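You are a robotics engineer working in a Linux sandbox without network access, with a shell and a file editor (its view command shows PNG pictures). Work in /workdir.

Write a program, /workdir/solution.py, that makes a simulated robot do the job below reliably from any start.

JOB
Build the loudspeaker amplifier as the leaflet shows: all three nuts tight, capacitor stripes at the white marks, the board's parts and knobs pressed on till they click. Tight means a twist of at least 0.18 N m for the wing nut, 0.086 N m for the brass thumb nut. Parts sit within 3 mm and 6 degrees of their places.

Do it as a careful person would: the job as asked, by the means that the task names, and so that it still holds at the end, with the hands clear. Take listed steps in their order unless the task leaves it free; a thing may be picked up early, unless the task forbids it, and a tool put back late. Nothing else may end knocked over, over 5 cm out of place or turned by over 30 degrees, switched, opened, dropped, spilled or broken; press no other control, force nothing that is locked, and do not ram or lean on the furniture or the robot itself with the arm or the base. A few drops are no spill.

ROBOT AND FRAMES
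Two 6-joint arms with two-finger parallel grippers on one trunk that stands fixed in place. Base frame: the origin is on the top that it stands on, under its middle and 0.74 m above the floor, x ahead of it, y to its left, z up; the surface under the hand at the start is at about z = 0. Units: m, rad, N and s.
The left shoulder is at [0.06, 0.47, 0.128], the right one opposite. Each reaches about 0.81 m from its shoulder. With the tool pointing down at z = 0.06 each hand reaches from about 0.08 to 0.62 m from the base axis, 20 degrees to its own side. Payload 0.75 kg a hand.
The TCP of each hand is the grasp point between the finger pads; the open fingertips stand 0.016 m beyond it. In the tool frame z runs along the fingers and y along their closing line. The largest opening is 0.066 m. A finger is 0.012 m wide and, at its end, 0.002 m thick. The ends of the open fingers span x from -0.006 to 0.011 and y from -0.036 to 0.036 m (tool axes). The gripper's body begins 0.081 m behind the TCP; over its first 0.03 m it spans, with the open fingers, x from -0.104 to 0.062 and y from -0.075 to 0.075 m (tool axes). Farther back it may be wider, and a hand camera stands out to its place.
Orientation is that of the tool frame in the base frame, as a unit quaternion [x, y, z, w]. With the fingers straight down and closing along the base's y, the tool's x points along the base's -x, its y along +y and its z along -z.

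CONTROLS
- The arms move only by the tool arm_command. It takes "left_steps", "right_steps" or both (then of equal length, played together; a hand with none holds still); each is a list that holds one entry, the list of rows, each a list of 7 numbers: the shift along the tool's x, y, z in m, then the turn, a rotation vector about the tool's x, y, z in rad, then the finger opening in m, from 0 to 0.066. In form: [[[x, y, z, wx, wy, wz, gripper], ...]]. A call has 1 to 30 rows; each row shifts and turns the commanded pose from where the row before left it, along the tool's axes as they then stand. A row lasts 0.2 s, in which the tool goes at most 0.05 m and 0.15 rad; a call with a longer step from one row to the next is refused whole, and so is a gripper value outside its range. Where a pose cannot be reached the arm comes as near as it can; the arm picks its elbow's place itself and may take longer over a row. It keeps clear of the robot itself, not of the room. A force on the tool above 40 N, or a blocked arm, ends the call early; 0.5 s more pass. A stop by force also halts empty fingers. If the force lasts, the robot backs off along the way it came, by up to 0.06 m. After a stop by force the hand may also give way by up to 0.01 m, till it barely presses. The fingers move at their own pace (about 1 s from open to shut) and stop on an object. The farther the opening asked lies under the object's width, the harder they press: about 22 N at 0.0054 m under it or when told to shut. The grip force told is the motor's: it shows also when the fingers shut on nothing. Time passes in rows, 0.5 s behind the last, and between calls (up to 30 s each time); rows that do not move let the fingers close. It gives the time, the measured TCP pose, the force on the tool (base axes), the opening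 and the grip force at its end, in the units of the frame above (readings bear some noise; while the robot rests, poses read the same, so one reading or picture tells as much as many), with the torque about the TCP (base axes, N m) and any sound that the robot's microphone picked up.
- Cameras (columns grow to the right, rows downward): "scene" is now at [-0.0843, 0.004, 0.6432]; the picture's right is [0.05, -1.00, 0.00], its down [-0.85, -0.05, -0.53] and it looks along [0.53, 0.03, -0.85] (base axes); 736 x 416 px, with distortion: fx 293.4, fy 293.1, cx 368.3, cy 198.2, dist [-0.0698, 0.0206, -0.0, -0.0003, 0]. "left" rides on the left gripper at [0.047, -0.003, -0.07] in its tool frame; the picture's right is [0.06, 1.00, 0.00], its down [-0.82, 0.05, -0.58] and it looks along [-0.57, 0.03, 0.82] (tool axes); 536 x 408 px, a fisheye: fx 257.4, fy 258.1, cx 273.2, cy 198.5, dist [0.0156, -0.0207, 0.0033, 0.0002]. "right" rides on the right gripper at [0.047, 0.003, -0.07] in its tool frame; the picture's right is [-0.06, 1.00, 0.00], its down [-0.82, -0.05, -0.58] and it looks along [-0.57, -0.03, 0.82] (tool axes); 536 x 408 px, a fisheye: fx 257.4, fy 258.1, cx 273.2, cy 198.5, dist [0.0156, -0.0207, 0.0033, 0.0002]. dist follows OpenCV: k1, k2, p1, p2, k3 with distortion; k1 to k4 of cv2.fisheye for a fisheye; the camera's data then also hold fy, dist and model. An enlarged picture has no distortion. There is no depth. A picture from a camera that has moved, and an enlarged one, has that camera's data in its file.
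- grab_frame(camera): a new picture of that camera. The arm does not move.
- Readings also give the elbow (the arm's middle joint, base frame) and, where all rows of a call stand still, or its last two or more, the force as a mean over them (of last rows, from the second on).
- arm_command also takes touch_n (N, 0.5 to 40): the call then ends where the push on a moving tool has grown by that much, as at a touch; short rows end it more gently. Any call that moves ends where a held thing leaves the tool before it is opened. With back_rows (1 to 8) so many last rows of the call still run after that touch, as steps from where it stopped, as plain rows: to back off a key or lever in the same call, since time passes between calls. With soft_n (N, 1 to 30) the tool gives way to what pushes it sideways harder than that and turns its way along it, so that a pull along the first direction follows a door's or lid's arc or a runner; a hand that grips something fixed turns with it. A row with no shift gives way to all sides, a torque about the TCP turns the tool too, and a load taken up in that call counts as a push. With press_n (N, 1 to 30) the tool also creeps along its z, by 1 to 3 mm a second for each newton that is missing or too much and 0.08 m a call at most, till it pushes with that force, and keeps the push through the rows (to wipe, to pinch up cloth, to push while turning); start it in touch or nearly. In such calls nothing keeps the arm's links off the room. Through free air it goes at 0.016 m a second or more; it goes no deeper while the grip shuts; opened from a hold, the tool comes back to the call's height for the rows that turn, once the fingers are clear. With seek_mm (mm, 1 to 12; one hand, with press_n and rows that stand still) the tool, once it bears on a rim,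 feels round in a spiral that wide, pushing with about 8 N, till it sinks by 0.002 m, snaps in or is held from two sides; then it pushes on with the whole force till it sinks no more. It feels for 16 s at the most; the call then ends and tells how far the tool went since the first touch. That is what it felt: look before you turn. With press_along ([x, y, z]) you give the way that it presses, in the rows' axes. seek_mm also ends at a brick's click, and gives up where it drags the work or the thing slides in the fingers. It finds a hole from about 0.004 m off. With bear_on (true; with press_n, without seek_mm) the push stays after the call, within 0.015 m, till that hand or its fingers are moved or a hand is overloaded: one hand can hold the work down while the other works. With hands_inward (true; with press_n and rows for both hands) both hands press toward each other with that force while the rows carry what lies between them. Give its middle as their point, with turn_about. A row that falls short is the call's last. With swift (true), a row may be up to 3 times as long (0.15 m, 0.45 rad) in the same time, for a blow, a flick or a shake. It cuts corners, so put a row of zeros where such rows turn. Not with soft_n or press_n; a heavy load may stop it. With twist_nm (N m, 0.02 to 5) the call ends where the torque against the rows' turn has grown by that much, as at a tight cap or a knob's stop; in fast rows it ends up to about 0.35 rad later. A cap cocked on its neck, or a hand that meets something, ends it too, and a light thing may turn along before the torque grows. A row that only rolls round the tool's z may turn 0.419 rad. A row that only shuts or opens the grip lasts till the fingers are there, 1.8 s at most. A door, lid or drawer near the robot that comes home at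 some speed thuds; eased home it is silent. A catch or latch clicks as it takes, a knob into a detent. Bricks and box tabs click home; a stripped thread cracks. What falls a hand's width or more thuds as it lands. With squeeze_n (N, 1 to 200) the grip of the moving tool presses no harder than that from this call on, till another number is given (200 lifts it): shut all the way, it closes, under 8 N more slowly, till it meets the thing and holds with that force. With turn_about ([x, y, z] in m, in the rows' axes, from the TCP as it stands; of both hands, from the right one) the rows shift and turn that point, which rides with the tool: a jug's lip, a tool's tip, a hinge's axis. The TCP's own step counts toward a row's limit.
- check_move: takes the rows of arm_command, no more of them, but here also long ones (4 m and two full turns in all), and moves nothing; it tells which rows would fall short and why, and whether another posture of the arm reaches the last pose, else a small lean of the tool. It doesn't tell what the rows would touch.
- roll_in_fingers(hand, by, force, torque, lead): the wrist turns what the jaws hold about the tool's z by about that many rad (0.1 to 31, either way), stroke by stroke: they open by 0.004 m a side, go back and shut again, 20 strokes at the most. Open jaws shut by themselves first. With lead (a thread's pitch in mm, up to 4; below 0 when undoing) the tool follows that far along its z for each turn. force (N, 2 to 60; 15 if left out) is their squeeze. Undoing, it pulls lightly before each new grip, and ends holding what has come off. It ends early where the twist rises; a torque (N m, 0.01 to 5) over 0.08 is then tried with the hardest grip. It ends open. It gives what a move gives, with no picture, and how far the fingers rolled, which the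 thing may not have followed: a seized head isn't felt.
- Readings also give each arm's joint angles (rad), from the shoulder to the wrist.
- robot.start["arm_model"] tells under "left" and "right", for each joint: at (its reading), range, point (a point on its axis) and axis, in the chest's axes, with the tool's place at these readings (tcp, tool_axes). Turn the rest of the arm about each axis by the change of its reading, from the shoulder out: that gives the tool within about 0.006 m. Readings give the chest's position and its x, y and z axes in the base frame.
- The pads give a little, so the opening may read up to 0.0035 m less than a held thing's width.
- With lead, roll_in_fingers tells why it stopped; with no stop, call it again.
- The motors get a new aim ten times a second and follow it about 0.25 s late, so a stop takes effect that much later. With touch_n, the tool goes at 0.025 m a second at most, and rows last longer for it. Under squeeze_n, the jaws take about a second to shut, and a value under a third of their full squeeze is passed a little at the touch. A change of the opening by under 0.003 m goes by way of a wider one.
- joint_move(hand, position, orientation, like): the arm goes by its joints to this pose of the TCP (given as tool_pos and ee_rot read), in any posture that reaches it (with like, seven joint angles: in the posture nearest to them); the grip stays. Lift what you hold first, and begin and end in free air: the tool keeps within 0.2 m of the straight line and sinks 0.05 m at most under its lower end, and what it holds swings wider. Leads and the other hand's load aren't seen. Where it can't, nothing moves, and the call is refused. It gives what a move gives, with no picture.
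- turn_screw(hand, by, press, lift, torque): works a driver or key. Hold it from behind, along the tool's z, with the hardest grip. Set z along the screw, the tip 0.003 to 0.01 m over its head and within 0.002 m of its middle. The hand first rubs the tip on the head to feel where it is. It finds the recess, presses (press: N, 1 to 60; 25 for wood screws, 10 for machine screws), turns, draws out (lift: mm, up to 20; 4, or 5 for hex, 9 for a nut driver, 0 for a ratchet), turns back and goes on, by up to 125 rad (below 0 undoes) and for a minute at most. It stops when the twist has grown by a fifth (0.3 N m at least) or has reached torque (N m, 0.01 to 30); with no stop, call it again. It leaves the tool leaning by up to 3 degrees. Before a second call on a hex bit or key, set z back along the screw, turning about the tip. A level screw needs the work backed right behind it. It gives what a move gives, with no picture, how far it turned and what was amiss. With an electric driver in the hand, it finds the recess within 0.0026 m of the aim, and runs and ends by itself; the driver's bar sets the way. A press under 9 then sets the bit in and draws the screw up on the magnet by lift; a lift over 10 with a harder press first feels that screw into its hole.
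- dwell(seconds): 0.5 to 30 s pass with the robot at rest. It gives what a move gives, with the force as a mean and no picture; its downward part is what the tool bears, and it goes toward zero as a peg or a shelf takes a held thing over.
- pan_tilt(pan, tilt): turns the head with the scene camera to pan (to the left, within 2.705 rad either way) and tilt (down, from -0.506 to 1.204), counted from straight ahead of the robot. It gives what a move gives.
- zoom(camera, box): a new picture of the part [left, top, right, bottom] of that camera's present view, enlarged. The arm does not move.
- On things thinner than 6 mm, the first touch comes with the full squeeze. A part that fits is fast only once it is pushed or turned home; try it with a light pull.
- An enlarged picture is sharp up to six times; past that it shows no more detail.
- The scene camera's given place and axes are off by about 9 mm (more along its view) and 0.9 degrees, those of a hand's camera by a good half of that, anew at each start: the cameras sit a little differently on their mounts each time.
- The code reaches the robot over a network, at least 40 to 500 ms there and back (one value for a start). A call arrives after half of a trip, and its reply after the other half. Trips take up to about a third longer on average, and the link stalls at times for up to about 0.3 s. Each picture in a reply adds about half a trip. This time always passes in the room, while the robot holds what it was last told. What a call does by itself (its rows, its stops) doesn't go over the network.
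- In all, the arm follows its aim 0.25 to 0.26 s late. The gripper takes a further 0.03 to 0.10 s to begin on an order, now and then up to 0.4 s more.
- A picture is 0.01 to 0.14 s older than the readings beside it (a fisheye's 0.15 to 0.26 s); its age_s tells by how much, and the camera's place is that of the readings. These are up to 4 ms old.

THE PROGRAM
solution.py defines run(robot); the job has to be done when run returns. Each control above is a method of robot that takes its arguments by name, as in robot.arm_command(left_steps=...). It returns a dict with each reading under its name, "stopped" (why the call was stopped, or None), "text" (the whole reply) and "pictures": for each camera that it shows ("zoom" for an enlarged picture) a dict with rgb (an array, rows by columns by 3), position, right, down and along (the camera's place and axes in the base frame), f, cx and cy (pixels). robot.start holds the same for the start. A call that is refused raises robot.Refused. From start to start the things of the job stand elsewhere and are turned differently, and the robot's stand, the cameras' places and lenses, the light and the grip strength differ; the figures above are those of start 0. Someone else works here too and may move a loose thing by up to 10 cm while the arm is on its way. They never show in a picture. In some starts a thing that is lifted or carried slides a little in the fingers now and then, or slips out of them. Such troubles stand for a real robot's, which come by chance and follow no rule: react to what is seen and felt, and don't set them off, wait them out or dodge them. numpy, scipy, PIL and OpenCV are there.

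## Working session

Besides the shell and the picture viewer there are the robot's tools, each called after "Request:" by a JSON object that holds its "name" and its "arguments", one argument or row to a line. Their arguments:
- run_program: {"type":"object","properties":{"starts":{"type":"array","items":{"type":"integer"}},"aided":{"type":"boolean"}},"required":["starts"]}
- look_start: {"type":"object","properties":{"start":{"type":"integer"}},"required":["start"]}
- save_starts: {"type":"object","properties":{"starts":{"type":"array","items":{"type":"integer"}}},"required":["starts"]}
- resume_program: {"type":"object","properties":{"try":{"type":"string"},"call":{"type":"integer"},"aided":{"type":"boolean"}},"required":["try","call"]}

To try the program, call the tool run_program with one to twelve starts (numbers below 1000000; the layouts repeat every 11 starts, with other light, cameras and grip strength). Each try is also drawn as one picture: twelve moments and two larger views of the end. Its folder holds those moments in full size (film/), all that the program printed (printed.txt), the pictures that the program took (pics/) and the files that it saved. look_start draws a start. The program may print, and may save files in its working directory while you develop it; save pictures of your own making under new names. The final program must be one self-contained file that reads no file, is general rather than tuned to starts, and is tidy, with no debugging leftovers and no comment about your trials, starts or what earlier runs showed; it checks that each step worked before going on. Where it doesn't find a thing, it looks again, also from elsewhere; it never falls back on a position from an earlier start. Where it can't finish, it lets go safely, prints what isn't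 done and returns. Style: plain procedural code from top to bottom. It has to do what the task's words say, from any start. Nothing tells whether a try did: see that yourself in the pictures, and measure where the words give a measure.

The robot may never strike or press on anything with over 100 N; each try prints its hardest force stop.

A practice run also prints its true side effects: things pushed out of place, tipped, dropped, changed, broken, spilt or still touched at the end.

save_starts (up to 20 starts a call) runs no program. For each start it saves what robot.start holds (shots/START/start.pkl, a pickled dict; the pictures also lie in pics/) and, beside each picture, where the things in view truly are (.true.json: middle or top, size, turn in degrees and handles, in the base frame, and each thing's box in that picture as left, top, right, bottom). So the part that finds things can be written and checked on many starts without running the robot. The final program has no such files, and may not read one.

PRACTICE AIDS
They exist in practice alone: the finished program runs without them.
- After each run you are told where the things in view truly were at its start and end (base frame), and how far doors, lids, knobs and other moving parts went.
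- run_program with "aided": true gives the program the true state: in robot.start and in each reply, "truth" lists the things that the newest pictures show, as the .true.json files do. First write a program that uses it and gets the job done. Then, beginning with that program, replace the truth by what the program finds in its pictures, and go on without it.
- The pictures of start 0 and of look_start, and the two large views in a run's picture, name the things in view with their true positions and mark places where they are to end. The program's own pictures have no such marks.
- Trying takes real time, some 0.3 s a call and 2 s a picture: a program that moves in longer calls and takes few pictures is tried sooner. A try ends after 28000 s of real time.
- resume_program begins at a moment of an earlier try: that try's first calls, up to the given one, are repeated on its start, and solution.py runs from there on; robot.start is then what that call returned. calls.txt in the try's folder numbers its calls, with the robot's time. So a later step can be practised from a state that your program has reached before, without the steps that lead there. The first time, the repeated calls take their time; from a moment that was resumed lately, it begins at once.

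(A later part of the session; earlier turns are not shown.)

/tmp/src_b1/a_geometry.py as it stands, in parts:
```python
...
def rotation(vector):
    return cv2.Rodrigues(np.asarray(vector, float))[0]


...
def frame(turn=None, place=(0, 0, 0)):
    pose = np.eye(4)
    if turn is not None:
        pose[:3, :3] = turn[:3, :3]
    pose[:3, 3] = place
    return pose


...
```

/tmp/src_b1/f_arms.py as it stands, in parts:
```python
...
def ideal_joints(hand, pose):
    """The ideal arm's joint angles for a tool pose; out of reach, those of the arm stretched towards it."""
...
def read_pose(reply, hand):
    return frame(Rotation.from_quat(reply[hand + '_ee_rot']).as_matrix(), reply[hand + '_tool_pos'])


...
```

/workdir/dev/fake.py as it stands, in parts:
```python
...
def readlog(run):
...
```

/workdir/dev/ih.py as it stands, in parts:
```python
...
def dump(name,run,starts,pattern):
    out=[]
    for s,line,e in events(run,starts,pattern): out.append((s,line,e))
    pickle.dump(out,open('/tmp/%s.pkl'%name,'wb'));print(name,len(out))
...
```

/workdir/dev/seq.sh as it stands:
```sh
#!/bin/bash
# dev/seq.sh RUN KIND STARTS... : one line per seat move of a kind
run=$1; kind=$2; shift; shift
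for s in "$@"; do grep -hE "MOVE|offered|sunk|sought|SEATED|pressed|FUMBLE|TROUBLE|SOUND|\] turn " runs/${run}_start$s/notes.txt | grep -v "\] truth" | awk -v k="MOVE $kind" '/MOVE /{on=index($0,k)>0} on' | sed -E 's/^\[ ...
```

View /workdir/pics/a.png

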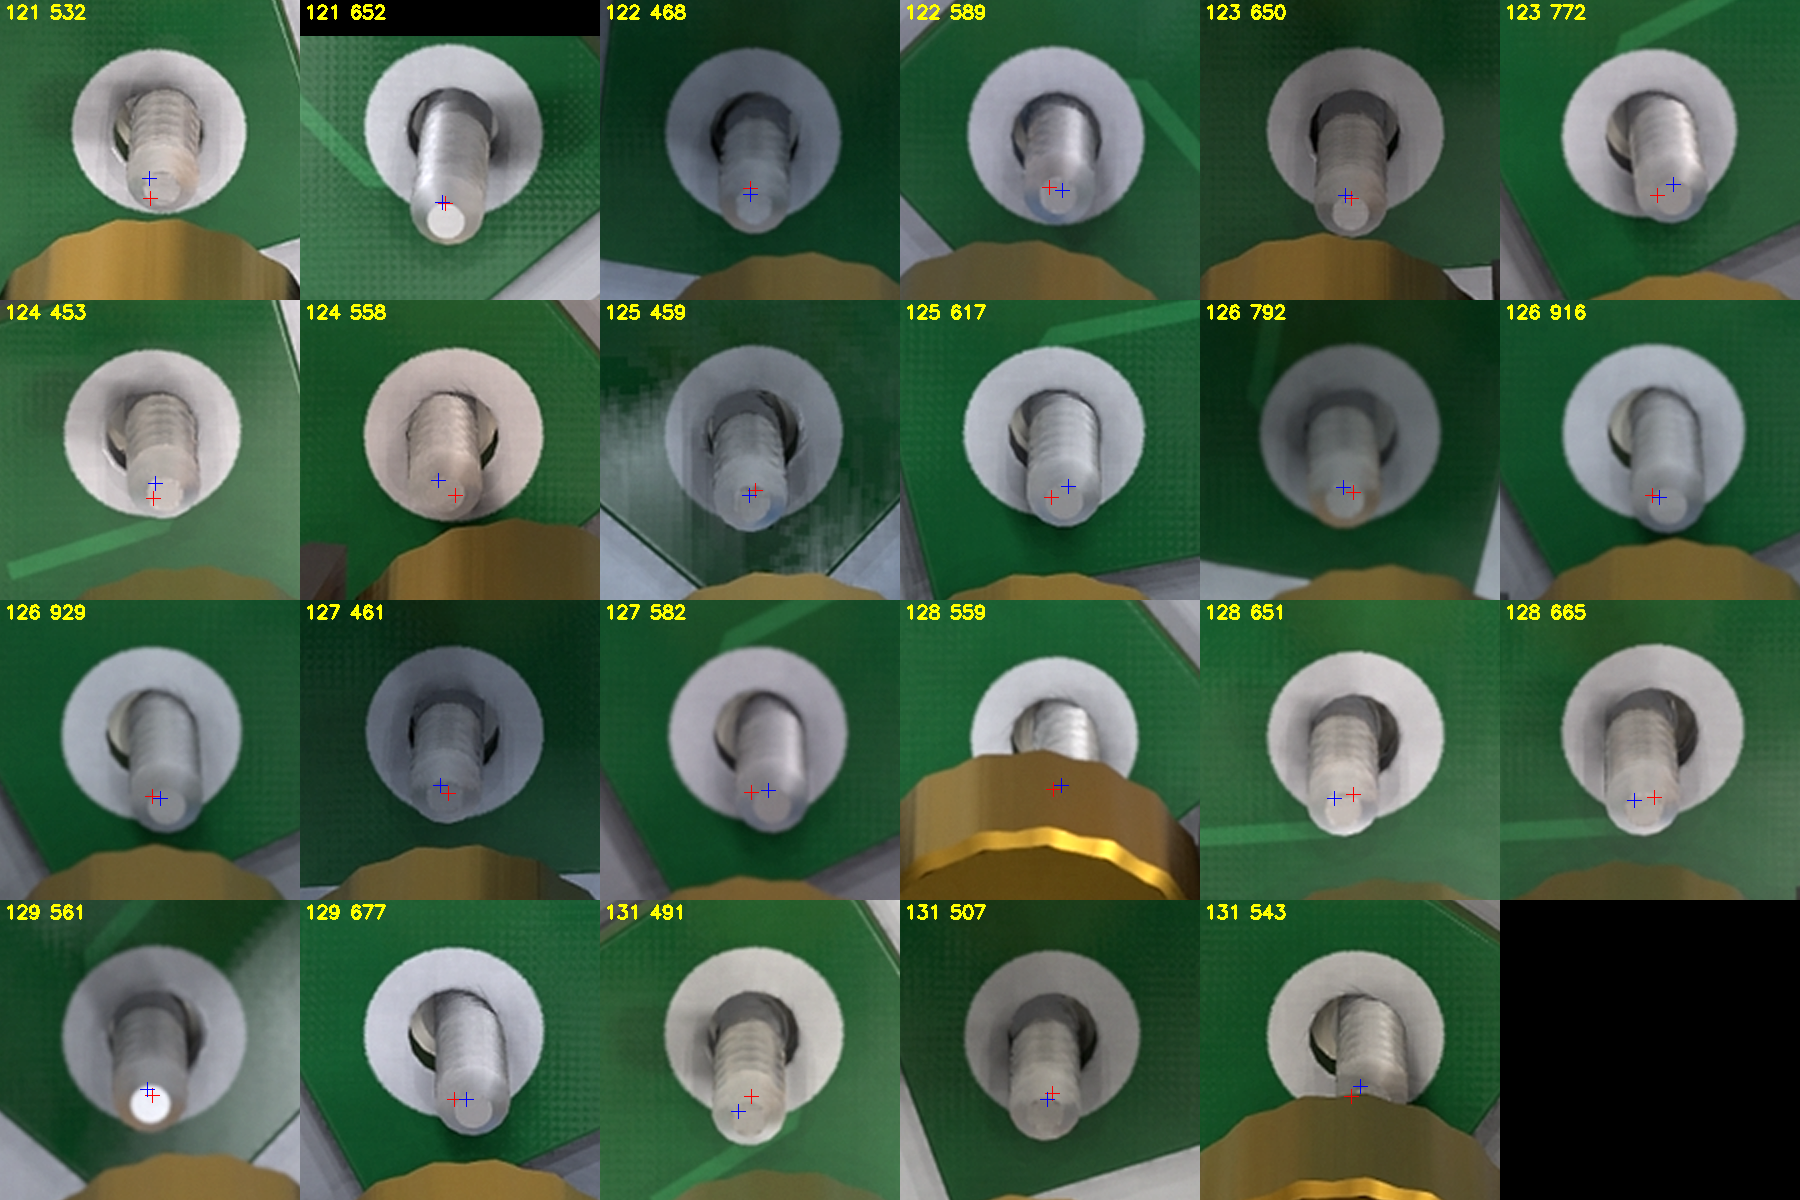

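```bash
cd /workdir; cat > dev/dy1.py <<'E'
exec(open('dev/fake.py').read())
import pickle
out=[]
for s in range(121,132):
    L=[e for e in readlog('022_start%d'%s) if e['what']=='call' and e['control']=='arm_command']
    last={};cmd={}
    for e in L:
        r,A=e['reply'],e['arguments'];h='left' if 'left_steps' in A else 'right'
        P=read_pose(r,h);q=ideal_joints(h,P)
        if h in cmd:
            rows=np.array(A[h+'_steps'][0]);C=cmd[h];path=[ideal_joints(h,C)]
            for row in rows: C=C@frame(rotation(row[3:6]),row[:3]);path.append(ideal_joints(h,C))
            ok=not r['stopped'] and 'press_n' not in A
            out.append(dict(s=s,n=e['n'],h=h,q0=last[h],q=q,path=np.array(path),ok=ok,opt=[k for k in A if 'steps' not in k],F=r[h+'_ft_force'],w=r[h+'_width'],g=rows[-1,6]))
            cmd[h]=C if ok else P
        else: cmd[h]=P
        last[h]=q
pickle.dump(out,open('dev/dyn.pkl','wb'));print(len(out))
E
python3 dev/dy1.py; cat > dev/dy2.py <<'E'
import pickle,numpy as np,sys
np.set_printoptions(precision=1,suppress=True,linewidth=200)
D=pickle.load(open('dev/dyn.pkl','rb'))
s,a,b=map(int,sys.argv[1:4])
for d in D:
    if d['s']==s and a<=d['n']<=b: print(d['n'],d['h'][0],'%2d'%(len(d['path'])-1),'dcmd',(d['path'][-1]-d['path'][0])*1000,'dq',(d['q']-d['q0'])*1000,'lag',(d['path'][-1]-d['q'])*1000,'' if d['ok'] else 'RESET')
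E
python3 dev/dy2.py 131 478 500;python3 dev/dy2.py 126 134 151
```

```text
8279
479 l 19 dcmd [ 866.9 -960.8  552.9    8.5  455.3 -428.5] dq [ 860.1 -997.8  554.    -6.7  454.9 -428.8] lag [ 1.9  9.7 -7.4 12.   3.1 14.6] 
480 r 15 dcmd [1001.7  475.5  344.6  -39.6 -816.3  -96. ] dq [1008.9  466.7  350.2  -49.8 -818.4  -70.8] lag [ -8.4  11.7 -14.3  11.4   6.7 -22.6] 
482 r  2 dcmd [ -2.1   6.5  15.8  31.3 -32.5 -18.4] dq [  0.1   8.8  13.1  23.7 -31.3 -15.6] lag [-10.6   9.4 -11.6  19.    5.5 -25.3] 
483 r  5 dcmd [  0.5  15.9  18.3  -3.2 -35.2   2.1] dq [ -0.5  15.5  18.8  -0.6 -36.   -3.7] lag [ -9.6   9.8 -12.2  16.5   6.4 -19.5] 
484 r  4 dcmd [  0.3  13.8   9.3   3.8 -23.3   5.2] dq [  0.4  13.6   8.5   4.7 -24.1  -0.2] lag [ -9.7  10.  -11.4  15.5   7.3 -14.1] 
485 r  3 dcmd [  0.2  10.7   6.7 -10.3 -15.4   3.2] dq [ -2.5  10.9   7.7  -6.1 -15.5   0.7] lag [ -7.    9.8 -12.4  11.3   7.4 -11.6] 
486 r  1 dcmd [-0.2 -9.6 -7.1 12.  -1.9 -9.2] dq [ 0.   0.7 -0.1  6.5 -3.6 -5.7] lag [ -7.2  -0.5 -19.4  16.8   9.  -15.2] 
487 r  2 dcmd [0. 0. 0. 0. 0. 0.] dq [-0.9  0.3 -0.4  2.2 -0.9 -2.2] lag [ -6.4  -0.8 -19.   14.6   9.9 -13. ] 
488 r  8 dcmd [  5.  -66.5 -50.2 -13.1 109.8  15.9] dq [  3.1 -55.2 -45.8  -8.8 111.   12.4] lag [ -4.6 -12.1 -23.5  10.3   8.7  -9.5] 
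490 r 17 dcmd [ -173.    605.5  -974.9    22.8   389.4 -1984.8] dq [ -171.5   576.6  -954.     22.1   376.4 -1985. ] lag [ -6.1  16.7 -44.3  11.   21.7  -9.3] 
493 r  1 dcmd [  6.3  11.9  -9.9 -10.1   2.1   3.3] dq [ -0.4  17.  -18.7  -5.3  10.3  -1.4] lag [  0.6  11.7 -35.5   6.2  13.5  -4.6] 
494 r  4 dcmd [ -3.1 -31.3  47.4   3.5 -44.7   3.9] dq [  1.4   0.2  30.8   0.  -38.3   4.2] lag [ -3.9 -19.8 -18.9   9.7   7.2  -4.8] 
495 r  2 dcmd [ 0.4 30.1  5.8 -7.2 -8.  -3.5] dq [ 0.7  0.9  3.5 -2.8 -3.7  1.1] lag [ -4.2   9.4 -16.6   5.2   2.9  -9.4] 
496 r  3 dcmd [  0.1   5.2  10.5  -3.2 -16.1  -0.3] dq [  0.2   4.   10.5  -8.7 -19.7  -2.8] lag [ -4.4  10.6 -16.6  10.7   6.5  -6.9] 
497 r  1 dcmd [ -0.2 -13.5  -7.   10.5  10.4   6.2] dq [-0.6  0.8  0.2  9.1 11.4 -0.2] lag [ -4.   -3.8 -23.8  12.1   5.5  -0.6] 
498 r  1 dcmd [ -0.    0.   -0.   -8.2 -14.4   2. ] dq [  0.3  -0.2  -0.8  -4.8 -18.3   7. ] lag [ -4.3  -3.5 -23.    8.8   9.4  -5.5] 
499 r  1 dcmd [ -0.    0.   -0.    6.9  18.  -10.8] dq [ 0.2 -1.   0.7  3.1 18.6 -6.1] lag [ -4.5  -2.5 -23.6  12.6   8.7 -10.2] 
500 r  6 dcmd [  0.4  22.1  21.5  -2.8 -29.4   3.2] dq [  0.    4.3   2.   -0.9 -16.3   1.8] lag [-4.2 15.3 -4.1 10.8 -4.4 -8.8] 
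134 l  4 dcmd [  5.8  65.7 -20.7 -12.    3.6  10.9] dq [  1.3  64.  -10.6 -11.1   5.6   5.5] lag [-1.5  9.7 -9.4 -3.8 -6.7  2.9] 
135 l  2 dcmd [  5.2 -32.9  35.7   7.6 -40.3   5.4] dq [  4.3  -4.9  25.4   3.7 -38.2   7. ] lag [ -0.6 -18.3   1.    0.1  -8.8   1.3] 
136 l  3 dcmd [ -2.5  30.    4.5  -2.5 -17.6  -9.5] dq [  0.7   1.5   5.1   1.5 -14.6  -4.4] lag [ -3.8  10.2   0.3  -3.8 -11.8  -3.8] 
137 l  4 dcmd [ -0.   10.7   8.   -5.7 -20.2   9.4] dq [ -0.3   9.3   7.3   0.8 -20.6  -0.9] lag [ -3.5  11.6   1.  -10.4 -11.4   6.5] 
138 l  2 dcmd [0. 0. 0. 0. 0. 0.] dq [-0.1 -0.8  3.9 -2.1 -3.5  5.3] lag [-3.4 12.4 -2.9 -8.3 -7.9  1.2] 
139 l  7 dcmd [  0.9 -63.8 -57.9  -1.2  95.6  -9.1] dq [  1.1 -35.3 -46.2  -2.1  91.3  -3.8] lag [ -3.5 -16.2 -14.6  -7.3  -3.6  -4.1] 
141 l 10 dcmd [-457.3  430.9 -816.9   29.5  408.3 -211.8] dq [-462.4  413.4 -814.8   26.3  401.3 -215.1] lag [  1.6   1.3 -16.7  -4.1   3.4  -0.8] 
144 l  1 dcmd [ 11.6   7.7  -4.5 -15.7   4.4   9. ] dq [11.2  1.3  0.2 -7.9  0.7  2.2] lag [  2.    7.8 -21.3 -11.9   7.2   6. ] 
145 l  5 dcmd [ -9.6   3.5  38.   -1.9 -30.4  -7.6] dq [ -5.5   8.1  38.2  -1.7 -31.1  -4.6] lag [ -2.1   3.1 -21.5 -12.1   7.9   3. ] 
146 l  1 dcmd [  2.7 -14.1  -6.9   8.1  -9.9   8.4] dq [  0.7  -0.1 -11.1  -2.1   3.    9.8] lag [ -0.1 -10.9 -17.3  -1.8  -5.    1.6] 
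147 l  3 dcmd [ -0.1  16.3  21.5   3.  -17.4 -13.4] dq [  0.   -3.3  21.1   7.3 -22.9  -7. ] lag [ -0.2   8.7 -17.   -6.1   0.5  -4.9] 
148 l  1 dcmd [  0.1 -14.5  -6.2  -9.8   6.4   3. ] dq [-0.5  1.3  4.7 -5.6  0.1 -0.3] lag [  0.5  -7.1 -27.9 -10.2   6.9  -1.6] 
149 l  1 dcmd [  0.    0.   -0.    8.4 -11.5  -0.4] dq [-0.1  0.1  1.1  0.9 -3.  -2.9] lag [  0.5  -7.2 -29.1  -2.7  -1.6   0.8] 
150 l  1 dcmd [ 0.   0.  -0.   2.2 -3.4  5.5] dq [ 1.   0.1 -2.3  4.9 -6.6  3.4] lag [ -0.4  -7.3 -26.7  -5.4   1.5   3. ] 
151 l  5 dcmd [ -0.2  17.3  24.8  -2.8 -21.   -3.2] dq [ -0.4  -2.1  11.2   0.4 -18.   -0.8] lag [ -0.2  12.1 -13.1  -8.6  -1.4   0.5] 
```

```bash
cd /workdir; cat > dev/dy3.py <<'E'
import pickle,numpy as np,sys,re,glob
np.set_printoptions(precision=1,suppress=True,linewidth=200)
D=pickle.load(open('dev/dyn.pkl','rb'))
free={}
for s in range(121,132):
    free[s]={int(l[1:].split()[0]) for l in open('runs/022_start%d/notes.txt'%s) if '] lower' in l or '] offered' in l}
def sim(ds,j,b):
    x=0;res=[]
    for d in ds:
        x0=x
        for st in np.diff(d['path'][:,j])*1000: x=np.clip(x+st,-b,b)
        if d['n'] in free[d['s']] and d['ok']: res.append(((d['path'][-1,j]-d['path'][0,j])-(d['q'][j]-d['q0'][j]))*1000-(x-x0))
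    return np.array(res)
for s in range(121,132):
  for h in ('left','right'):
    ds=[d for d in D if d['s']==s and d['h']==h];B=[];R=[];R0=[]
    if len(sim(ds,0,1))<25: continue
    for j,b0 in enumerate([2.5,12,7,2.8,3.2,3.2]):
        bs=np.arange(0,20,0.5);e=[np.mean(np.minimum(abs(sim(ds,j,b)),10)**2) for b in bs];B.append(bs[np.argmin(e)]);R.append(min(e)**.5);R0.append(np.mean(np.minimum(abs(sim(ds,j,b0)),10)**2)**.5)
    print(s,h[0],len(sim(ds,0,1)),'band',np.array(B),'res',np.array(R),'res0',np.array(R0))
E
python3 dev/dy3.py
```

```text
121 l 45 band [ 3.5 17.   9.5  2.5  2.   3. ] res [1.2 2.4 4.6 3.8 4.5 4.3] res0 [1.4 3.2 4.6 3.8 4.5 4.3]
121 r 61 band [ 1.5 15.  11.5  3.   6.   3.5] res [2.  3.5 4.9 3.5 4.9 3.4] res0 [2.1 4.  5.  3.5 5.2 3.4]
122 l 66 band [ 2.  14.   6.   2.5  3.   2.5] res [2.  3.3 4.8 2.8 5.1 4.1] res0 [2.1 3.5 4.8 2.8 5.1 4.2]
122 r 117 band [ 2.5 15.   8.5  2.   5.   2. ] res [1.4 2.7 3.8 3.6 4.4 4.6] res0 [1.4 3.2 3.8 3.7 4.5 5. ]
123 l 48 band [ 2. 17.  6.  3.  0.  3.] res [1.1 3.2 5.  2.6 5.6 3.7] res0 [1.2 3.5 5.1 2.7 5.9 3.7]
123 r 125 band [ 2.5 14.   9.5  2.5  7.5  2.5] res [1.6 3.1 4.7 3.3 5.3 4.3] res0 [1.6 3.4 4.8 3.3 5.5 4.4]
124 l 56 band [ 3.  14.5  8.   2.5  3.5  2. ] res [0.8 2.8 3.5 2.4 4.6 3.9] res0 [0.9 3.  3.5 2.5 4.6 4.3]
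124 r 103 band [ 3.  14.   9.5  2.5  1.5  2.5] res [1.  2.8 4.8 3.1 5.5 3.7] res0 [1.  3.2 4.9 3.1 5.5 3.9]
125 l 82 band [ 3.  15.5  6.5  2.   3.   1.5] res [1.1 3.1 4.4 3.  4.7 3.9] res0 [1.2 3.6 4.4 3.3 4.7 4.7]
125 r 109 band [ 2.  16.   8.   3.   4.5  3. ] res [1.  3.2 5.4 3.8 5.7 4.5] res0 [1.  3.9 5.4 3.8 5.7 4.5]
126 l 69 band [ 2.5 15.5  3.5  3.   0.5  3. ] res [1.3 2.9 4.8 3.  5.1 3.4] res0 [1.3 3.4 5.  3.  5.3 3.4]
126 r 144 band [ 2.5 14.   7.   2.5  2.5  2.5] res [1.2 3.  4.7 3.4 5.1 4.3] res0 [1.2 3.3 4.7 3.4 5.1 4.4]
127 l 65 band [ 2. 13.  9.  3.  5.  2.] res [1.5 2.2 4.  4.  5.  4.9] res0 [1.5 2.3 4.1 4.  5.  5. ]
127 r 101 band [ 2.  14.   7.   2.   3.   2.5] res [1.5 3.  4.3 3.1 4.8 4.1] res0 [1.6 3.1 4.3 3.3 4.8 4.2]
128 l 71 band [ 4.  15.   9.   2.5  3.   3. ] res [1.5 3.2 4.7 3.8 5.3 5.1] res0 [1.6 3.7 4.8 3.8 5.3 5.1]
128 r 159 band [ 3.  14.5  6.   2.5  3.   3. ] res [1.4 3.1 4.4 3.2 4.8 4. ] res0 [1.5 3.4 4.5 3.3 4.8 4.1]
129 l 73 band [ 2.5 14.   6.   2.5  2.   3. ] res [1.1 2.5 4.4 3.5 5.1 4.3] res0 [1.1 2.8 4.5 3.6 5.1 4.3]
129 r 115 band [ 3.  14.5  6.5  2.5  3.5  2.5] res [1.  3.  4.4 3.3 4.7 4.2] res0 [1.  3.2 4.4 3.4 4.7 4.3]
131 l 60 band [ 3.  14.5 11.   3.   4.   2.5] res [0.9 2.7 3.9 2.6 5.1 3.9] res0 [0.9 3.  4.4 2.6 5.1 4.1]
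131 r 215 band [ 2.5 15.   7.5  2.   3.5  2.5] res [1.3 2.8 4.7 3.3 5.2 3.7] res0 [1.3 3.  4.7 3.3 5.2 3.8]
```

```bash
cd /workdir; cat > dev/dy4.py <<'E'
import numpy as np,re
np.set_printoptions(precision=2,suppress=True,linewidth=200)
seqs=[]
for s in range(121,132):
    cur=[]
    for l in open('runs/022_start%d/notes.txt'%s):
        if '] lower' in l: cur.append([float(v) for v in re.findall(r'-?[\d.]+(?:e-?\d+)?',l.split('lower')[1])])
        elif cur: seqs.append(np.array(cur));cur=[]
print(len(seqs),np.bincount([len(q) for q in seqs]))
for k in range(4):
    A=np.array([np.r_[q[k],q[k+1]] for q in seqs if len(q)>k+1]);a,b=A[:,:2].ravel(),A[:,4:6].ravel()
    print(k,len(A),'sd',a.std().round(2),b.std().round(2),'slope',(a@b/(a@a)).round(2),'resid',(b-a*(a@b/(a@a))).std().round(2),'z',A[:,2].mean().round(1),A[:,2].std().round(1),A[:,6].mean().round(1),A[:,6].std().round(1))
E
python3 dev/dy4.py; for k in pad transformer disc "wing nut" spacer board "thumb nut" capacitor sink card fuse "red knob" "black knob"; do a=$(W=300 dev/seq.sh 022 "$k" 121 122 123 124 125 126 127 128 129 130 131 | grep "sunk"); echo "$k: offers $(echo "$a" | wc -l) sought $(echo "$a" | grep -c 'sought\|pressed n|\(snap|\)\?pressed') fumble $(echo "$a" | grep -c FUMBLE)"; done
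```

```text
541 [  0   0  44 312 101  84]
0 541 sd 0.85 0.66 slope -0.07 resid 0.66 z 10.2 2.8 4.1 1.9
1 497 sd 0.66 0.59 slope -0.3 resid 0.56 z 4.5 1.4 -0.0 1.1
2 185 sd 0.81 0.7 slope -0.21 resid 0.67 z 0.2 1.4 -0.4 1.1
3 84 sd 0.93 0.86 slope -0.08 resid 0.86 z -0.3 1.3 -0.6 1.3
pad: offers 10 sought 0 fumble 0
transformer: offers 10 sought 0 fumble 0
disc: offers 10 sought 2 fumble 0
wing nut: offers 12 sought 3 fumble 1
spacer: offers 40 sought 9 fumble 0
board: offers 10 sought 1 fumble 0
thumb nut: offers 40 sought 34 fumble 20
capacitor: offers 20 sought 18 fumble 2
sink: offers 10 sought 3 fumble 1
card: offers 9 sought 9 fumble 0
fuse: offers 23 sought 15 fumble 2
red knob: offers 9 sought 1 fumble 0
black knob: offers 18 sought 2 fumble 0
```

```bash
cd /workdir && wc -l src/*.py && cat src/a_geometry.py src/b_shapes.py
```

```text
    79 src/a_geometry.py
    86 src/b_shapes.py
   119 src/c_parts.py
   246 src/d_vision.py
   282 src/e_survey.py
   197 src/f_arms.py
   143 src/g_clearance.py
   278 src/h_sight.py
   203 src/i_plan.py
   413 src/j_skills.py
   121 src/k_job.py
  2167 total
"""Builds the loudspeaker amplifier from the loose parts on the bench.

Poses are 4x4 matrices in the base frame, in metres. Part drawings are in millimetres.
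"""
import cv2
import numpy as np
from numpy.linalg import inv, norm
from scipy.optimize import least_squares
from scipy.spatial.transform import Rotation

MM = 0.001
UP = np.array([0.0, 0.0, 1.0])


# ---------------------------------------------------------------- geometry

def rotation(vector):
    return cv2.Rodrigues(np.asarray(vector, float))[0]


def rotation_vector(pose):
    return cv2.Rodrigues(np.ascontiguousarray(pose[:3, :3]))[0].ravel()


def frame(turn=None, place=(0, 0, 0)):
    pose = np.eye(4)
    if turn is not None:
        pose[:3, :3] = turn[:3, :3]
    pose[:3, 3] = place
    return pose


def shift(x=0.0, y=0.0, z=0.0):
    return frame(None, (x, y, z))


def about_x(angle):
    c, s = np.cos(angle), np.sin(angle)
    return np.array([[1, 0, 0, 0], [0, c, -s, 0], [0, s, c, 0], [0, 0, 0, 1.0]])


def about_y(angle):
    c, s = np.cos(angle), np.sin(angle)
    return np.array([[c, 0, s, 0], [0, 1, 0, 0], [-s, 0, c, 0], [0, 0, 0, 1.0]])


def about_z(angle):
    c, s = np.cos(angle), np.sin(angle)
    return np.array([[c, -s, 0, 0], [s, c, 0, 0], [0, 0, 1, 0], [0, 0, 0, 1.0]])


def moved(pose, points):
    return np.asarray(points, float) @ pose[:3, :3].T + pose[:3, 3]


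def nudged(pose, twist):
    """The pose shifted by twist[:3] and turned about its own origin by twist[3:] (base axes)."""
    return frame(rotation(twist[3:]) @ pose[:3, :3], pose[:3, 3] + twist[:3])


def twist_between(start, end):
    return np.r_[end[:3, 3] - start[:3, 3], rotation_vector(end[:3, :3] @ start[:3, :3].T)]


def unit(vectors):
    return vectors / (norm(vectors, axis=-1, keepdims=True) + 1e-12)


def heading(pose):
    return np.arctan2(pose[1, 0], pose[0, 0])


def angle_between(a, b):
    return np.arccos(np.clip(unit(a) @ unit(b), -1, 1))


def wrapped(angle):
    return (angle + np.pi) % (2 * np.pi) - np.pi


# ---------------------------------------------------------------- drawings of the things

# Hue (degrees), saturation and brightness ranges of each paint in a white-balanced picture.
PAINTS = {
    'any': (0, 360, 0.0, 1.0, 0.0, 2.0),
    'side': (0, 360, 0.0, 1.0, 0.0, 2.0),
    'black': (0, 360, 0.0, 0.6, 0.0, 0.27),
    'white': (0, 360, 0.0, 0.25, 0.42, 2.0),
    'grey': (0, 360, 0.0, 0.2, 0.33, 2.0),
    'metal': (0, 360, 0.0, 0.26, 0.22, 2.0),
    'shade': (0, 360, 0.0, 1.0, 0.0, 0.5),
    'pale': (270, 575, 0.0, 0.6, 0.1, 2.0),
    'red': (354, 373, 0.6, 1.0, 0.2, 2.0),
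    'orange': (18, 26, 0.42, 1.0, 0.25, 2.0),
    'amber': (20, 33, 0.6, 1.0, 0.3, 2.0),
    'copper': (16, 26, 0.6, 1.0, 0.2, 2.0),
    'brass': (34, 48, 0.62, 1.0, 0.2, 2.0),
    'yellow': (47, 64, 0.55, 1.0, 0.25, 2.0),
    'green': (118, 150, 0.3, 1.0, 0.12, 2.0),
    'teal': (152, 185, 0.3, 1.0, 0.12, 2.0),
    'blue': (218, 260, 0.25, 1.0, 0.15, 2.0),
    'mat': (200, 213, 0.3, 0.55, 0.15, 2.0),
    'wood': (27, 40, 0.28, 0.52, 0.2, 2.0),
}
# An end face has a paint of its own, so that its rim counts as an edge.
PAINTS.update({name + ' end': PAINTS[name] for name in ('white', 'brass', 'orange')})
PAINT = {name: index for index, name in enumerate(PAINTS)}
PAINT_RANGES = np.array(list(PAINTS.values()), np.float32)
BLOCK_FACES = ((0, 3, 1), (4, 5, 7), (0, 1, 4), (1, 2, 5), (2, 3, 6), (3, 0, 7))
BLOCK_EDGES = ((4, 5), (5, 6), (6, 7), (7, 4), (0, 1), (1, 2), (2, 3), (3, 0), (0, 4), (1, 5), (2, 6), (3, 7))


def block(paint, bottom, top, radius=0.0):
    """A convex solid between two quadrilaterals; with a radius, the upright cylinder inside it."""
    return PAINT[paint], np.array([*bottom, *top], float) * MM, radius * MM


def box(paint, x, y, length, width, low, high, radius=0.0):
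    corners = [(x + a * length / 2, y + b * width / 2) for a, b in ((-1, -1), (1, -1), (1, 1), (-1, 1))]
    return block(paint, [(*c, low) for c in corners], [(*c, high) for c in corners], radius)


def rod(paint, x, y, diameter, low, high):
    return box(paint, x, y, diameter, diameter, low, high, diameter / 2)


def edge_points(corners, radius, pitch):
    """Points along a solid's edges: place, direction, rank along the edge, side (for a cylinder's flanks)."""
    flat = norm(corners[4] - corners[0]) < 0.25 * MM
    lines = [(corners[a], corners[b], 0) for a, b in BLOCK_EDGES[:4 if flat else 12]]
    runs = []
    if radius:
        low, high = corners[:4].mean(0), corners[4:].mean(0)
        lines = [] if flat else [(low, high, -1), (low, high, 1)]
        count = max(12, int(2 * np.pi * radius / pitch + 0.37))
        angle = np.arange(count) * 2 * np.pi / count
        out = np.c_[np.cos(angle), np.sin(angle), 0 * angle]
        for middle in [high] if flat else [high, low]:
            runs.append(np.c_[middle + radius * out, np.cross(UP, out), np.arange(count), 0 * angle])
    for start, end, side in lines:
        count = int(norm(end - start) / pitch + 0.37)
        rank = np.arange(count)
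        runs.append(np.c_[start + np.outer((rank + 0.5) / max(count, 1), end - start),
                          np.tile(unit(end - start), (count, 1)), rank - count // 2, np.full(count, side)])
    return np.vstack(runs)


def shape_of(solids, pitch=0.5, edges_above=-999.0):
    """Packs solids into arrays for ray casting and, given a pitch, for drawing their edges (above a height)."""
    corners = np.array([solid[1] for solid in solids])
    middle = corners.mean(1)
    faces = corners[:, np.array(BLOCK_FACES)]
    normal = unit(np.cross(faces[:, :, 1] - faces[:, :, 0], faces[:, :, 2] - faces[:, :, 0]))
    normal *= np.sign(((faces[:, :, 0] - middle[:, None]) * normal).sum(2))[..., None]
    low, high = corners.min((0, 1)), corners.max((0, 1))
    shape = dict(paint=np.array([solid[0] for solid in solids]), radius=np.array([solid[2] for solid in solids]),
                 middle=middle, extent=norm(corners - middle[:, None], axis=2).max(1), normal=normal,
                 offset=(faces[:, :, 0] * normal).sum(2), corners=corners, low=low, high=high, centre=(low + high) / 2, size=norm(high - low) / 2)
    if pitch:
        runs = [edge_points(solid[1], solid[2], pitch * MM) for solid in solids]
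        runs = [run[run[:, 2] > edges_above * MM] for run in runs]
        points = np.vstack(runs)
        shape.update(point=points[:, :3], direction=points[:, 3:6], rank=points[:, 6].astype(int), side=points[:, 7],
                     pitch=pitch * MM, owner=np.repeat(np.arange(len(solids)), [len(run) for run in runs]))
    return shape
```

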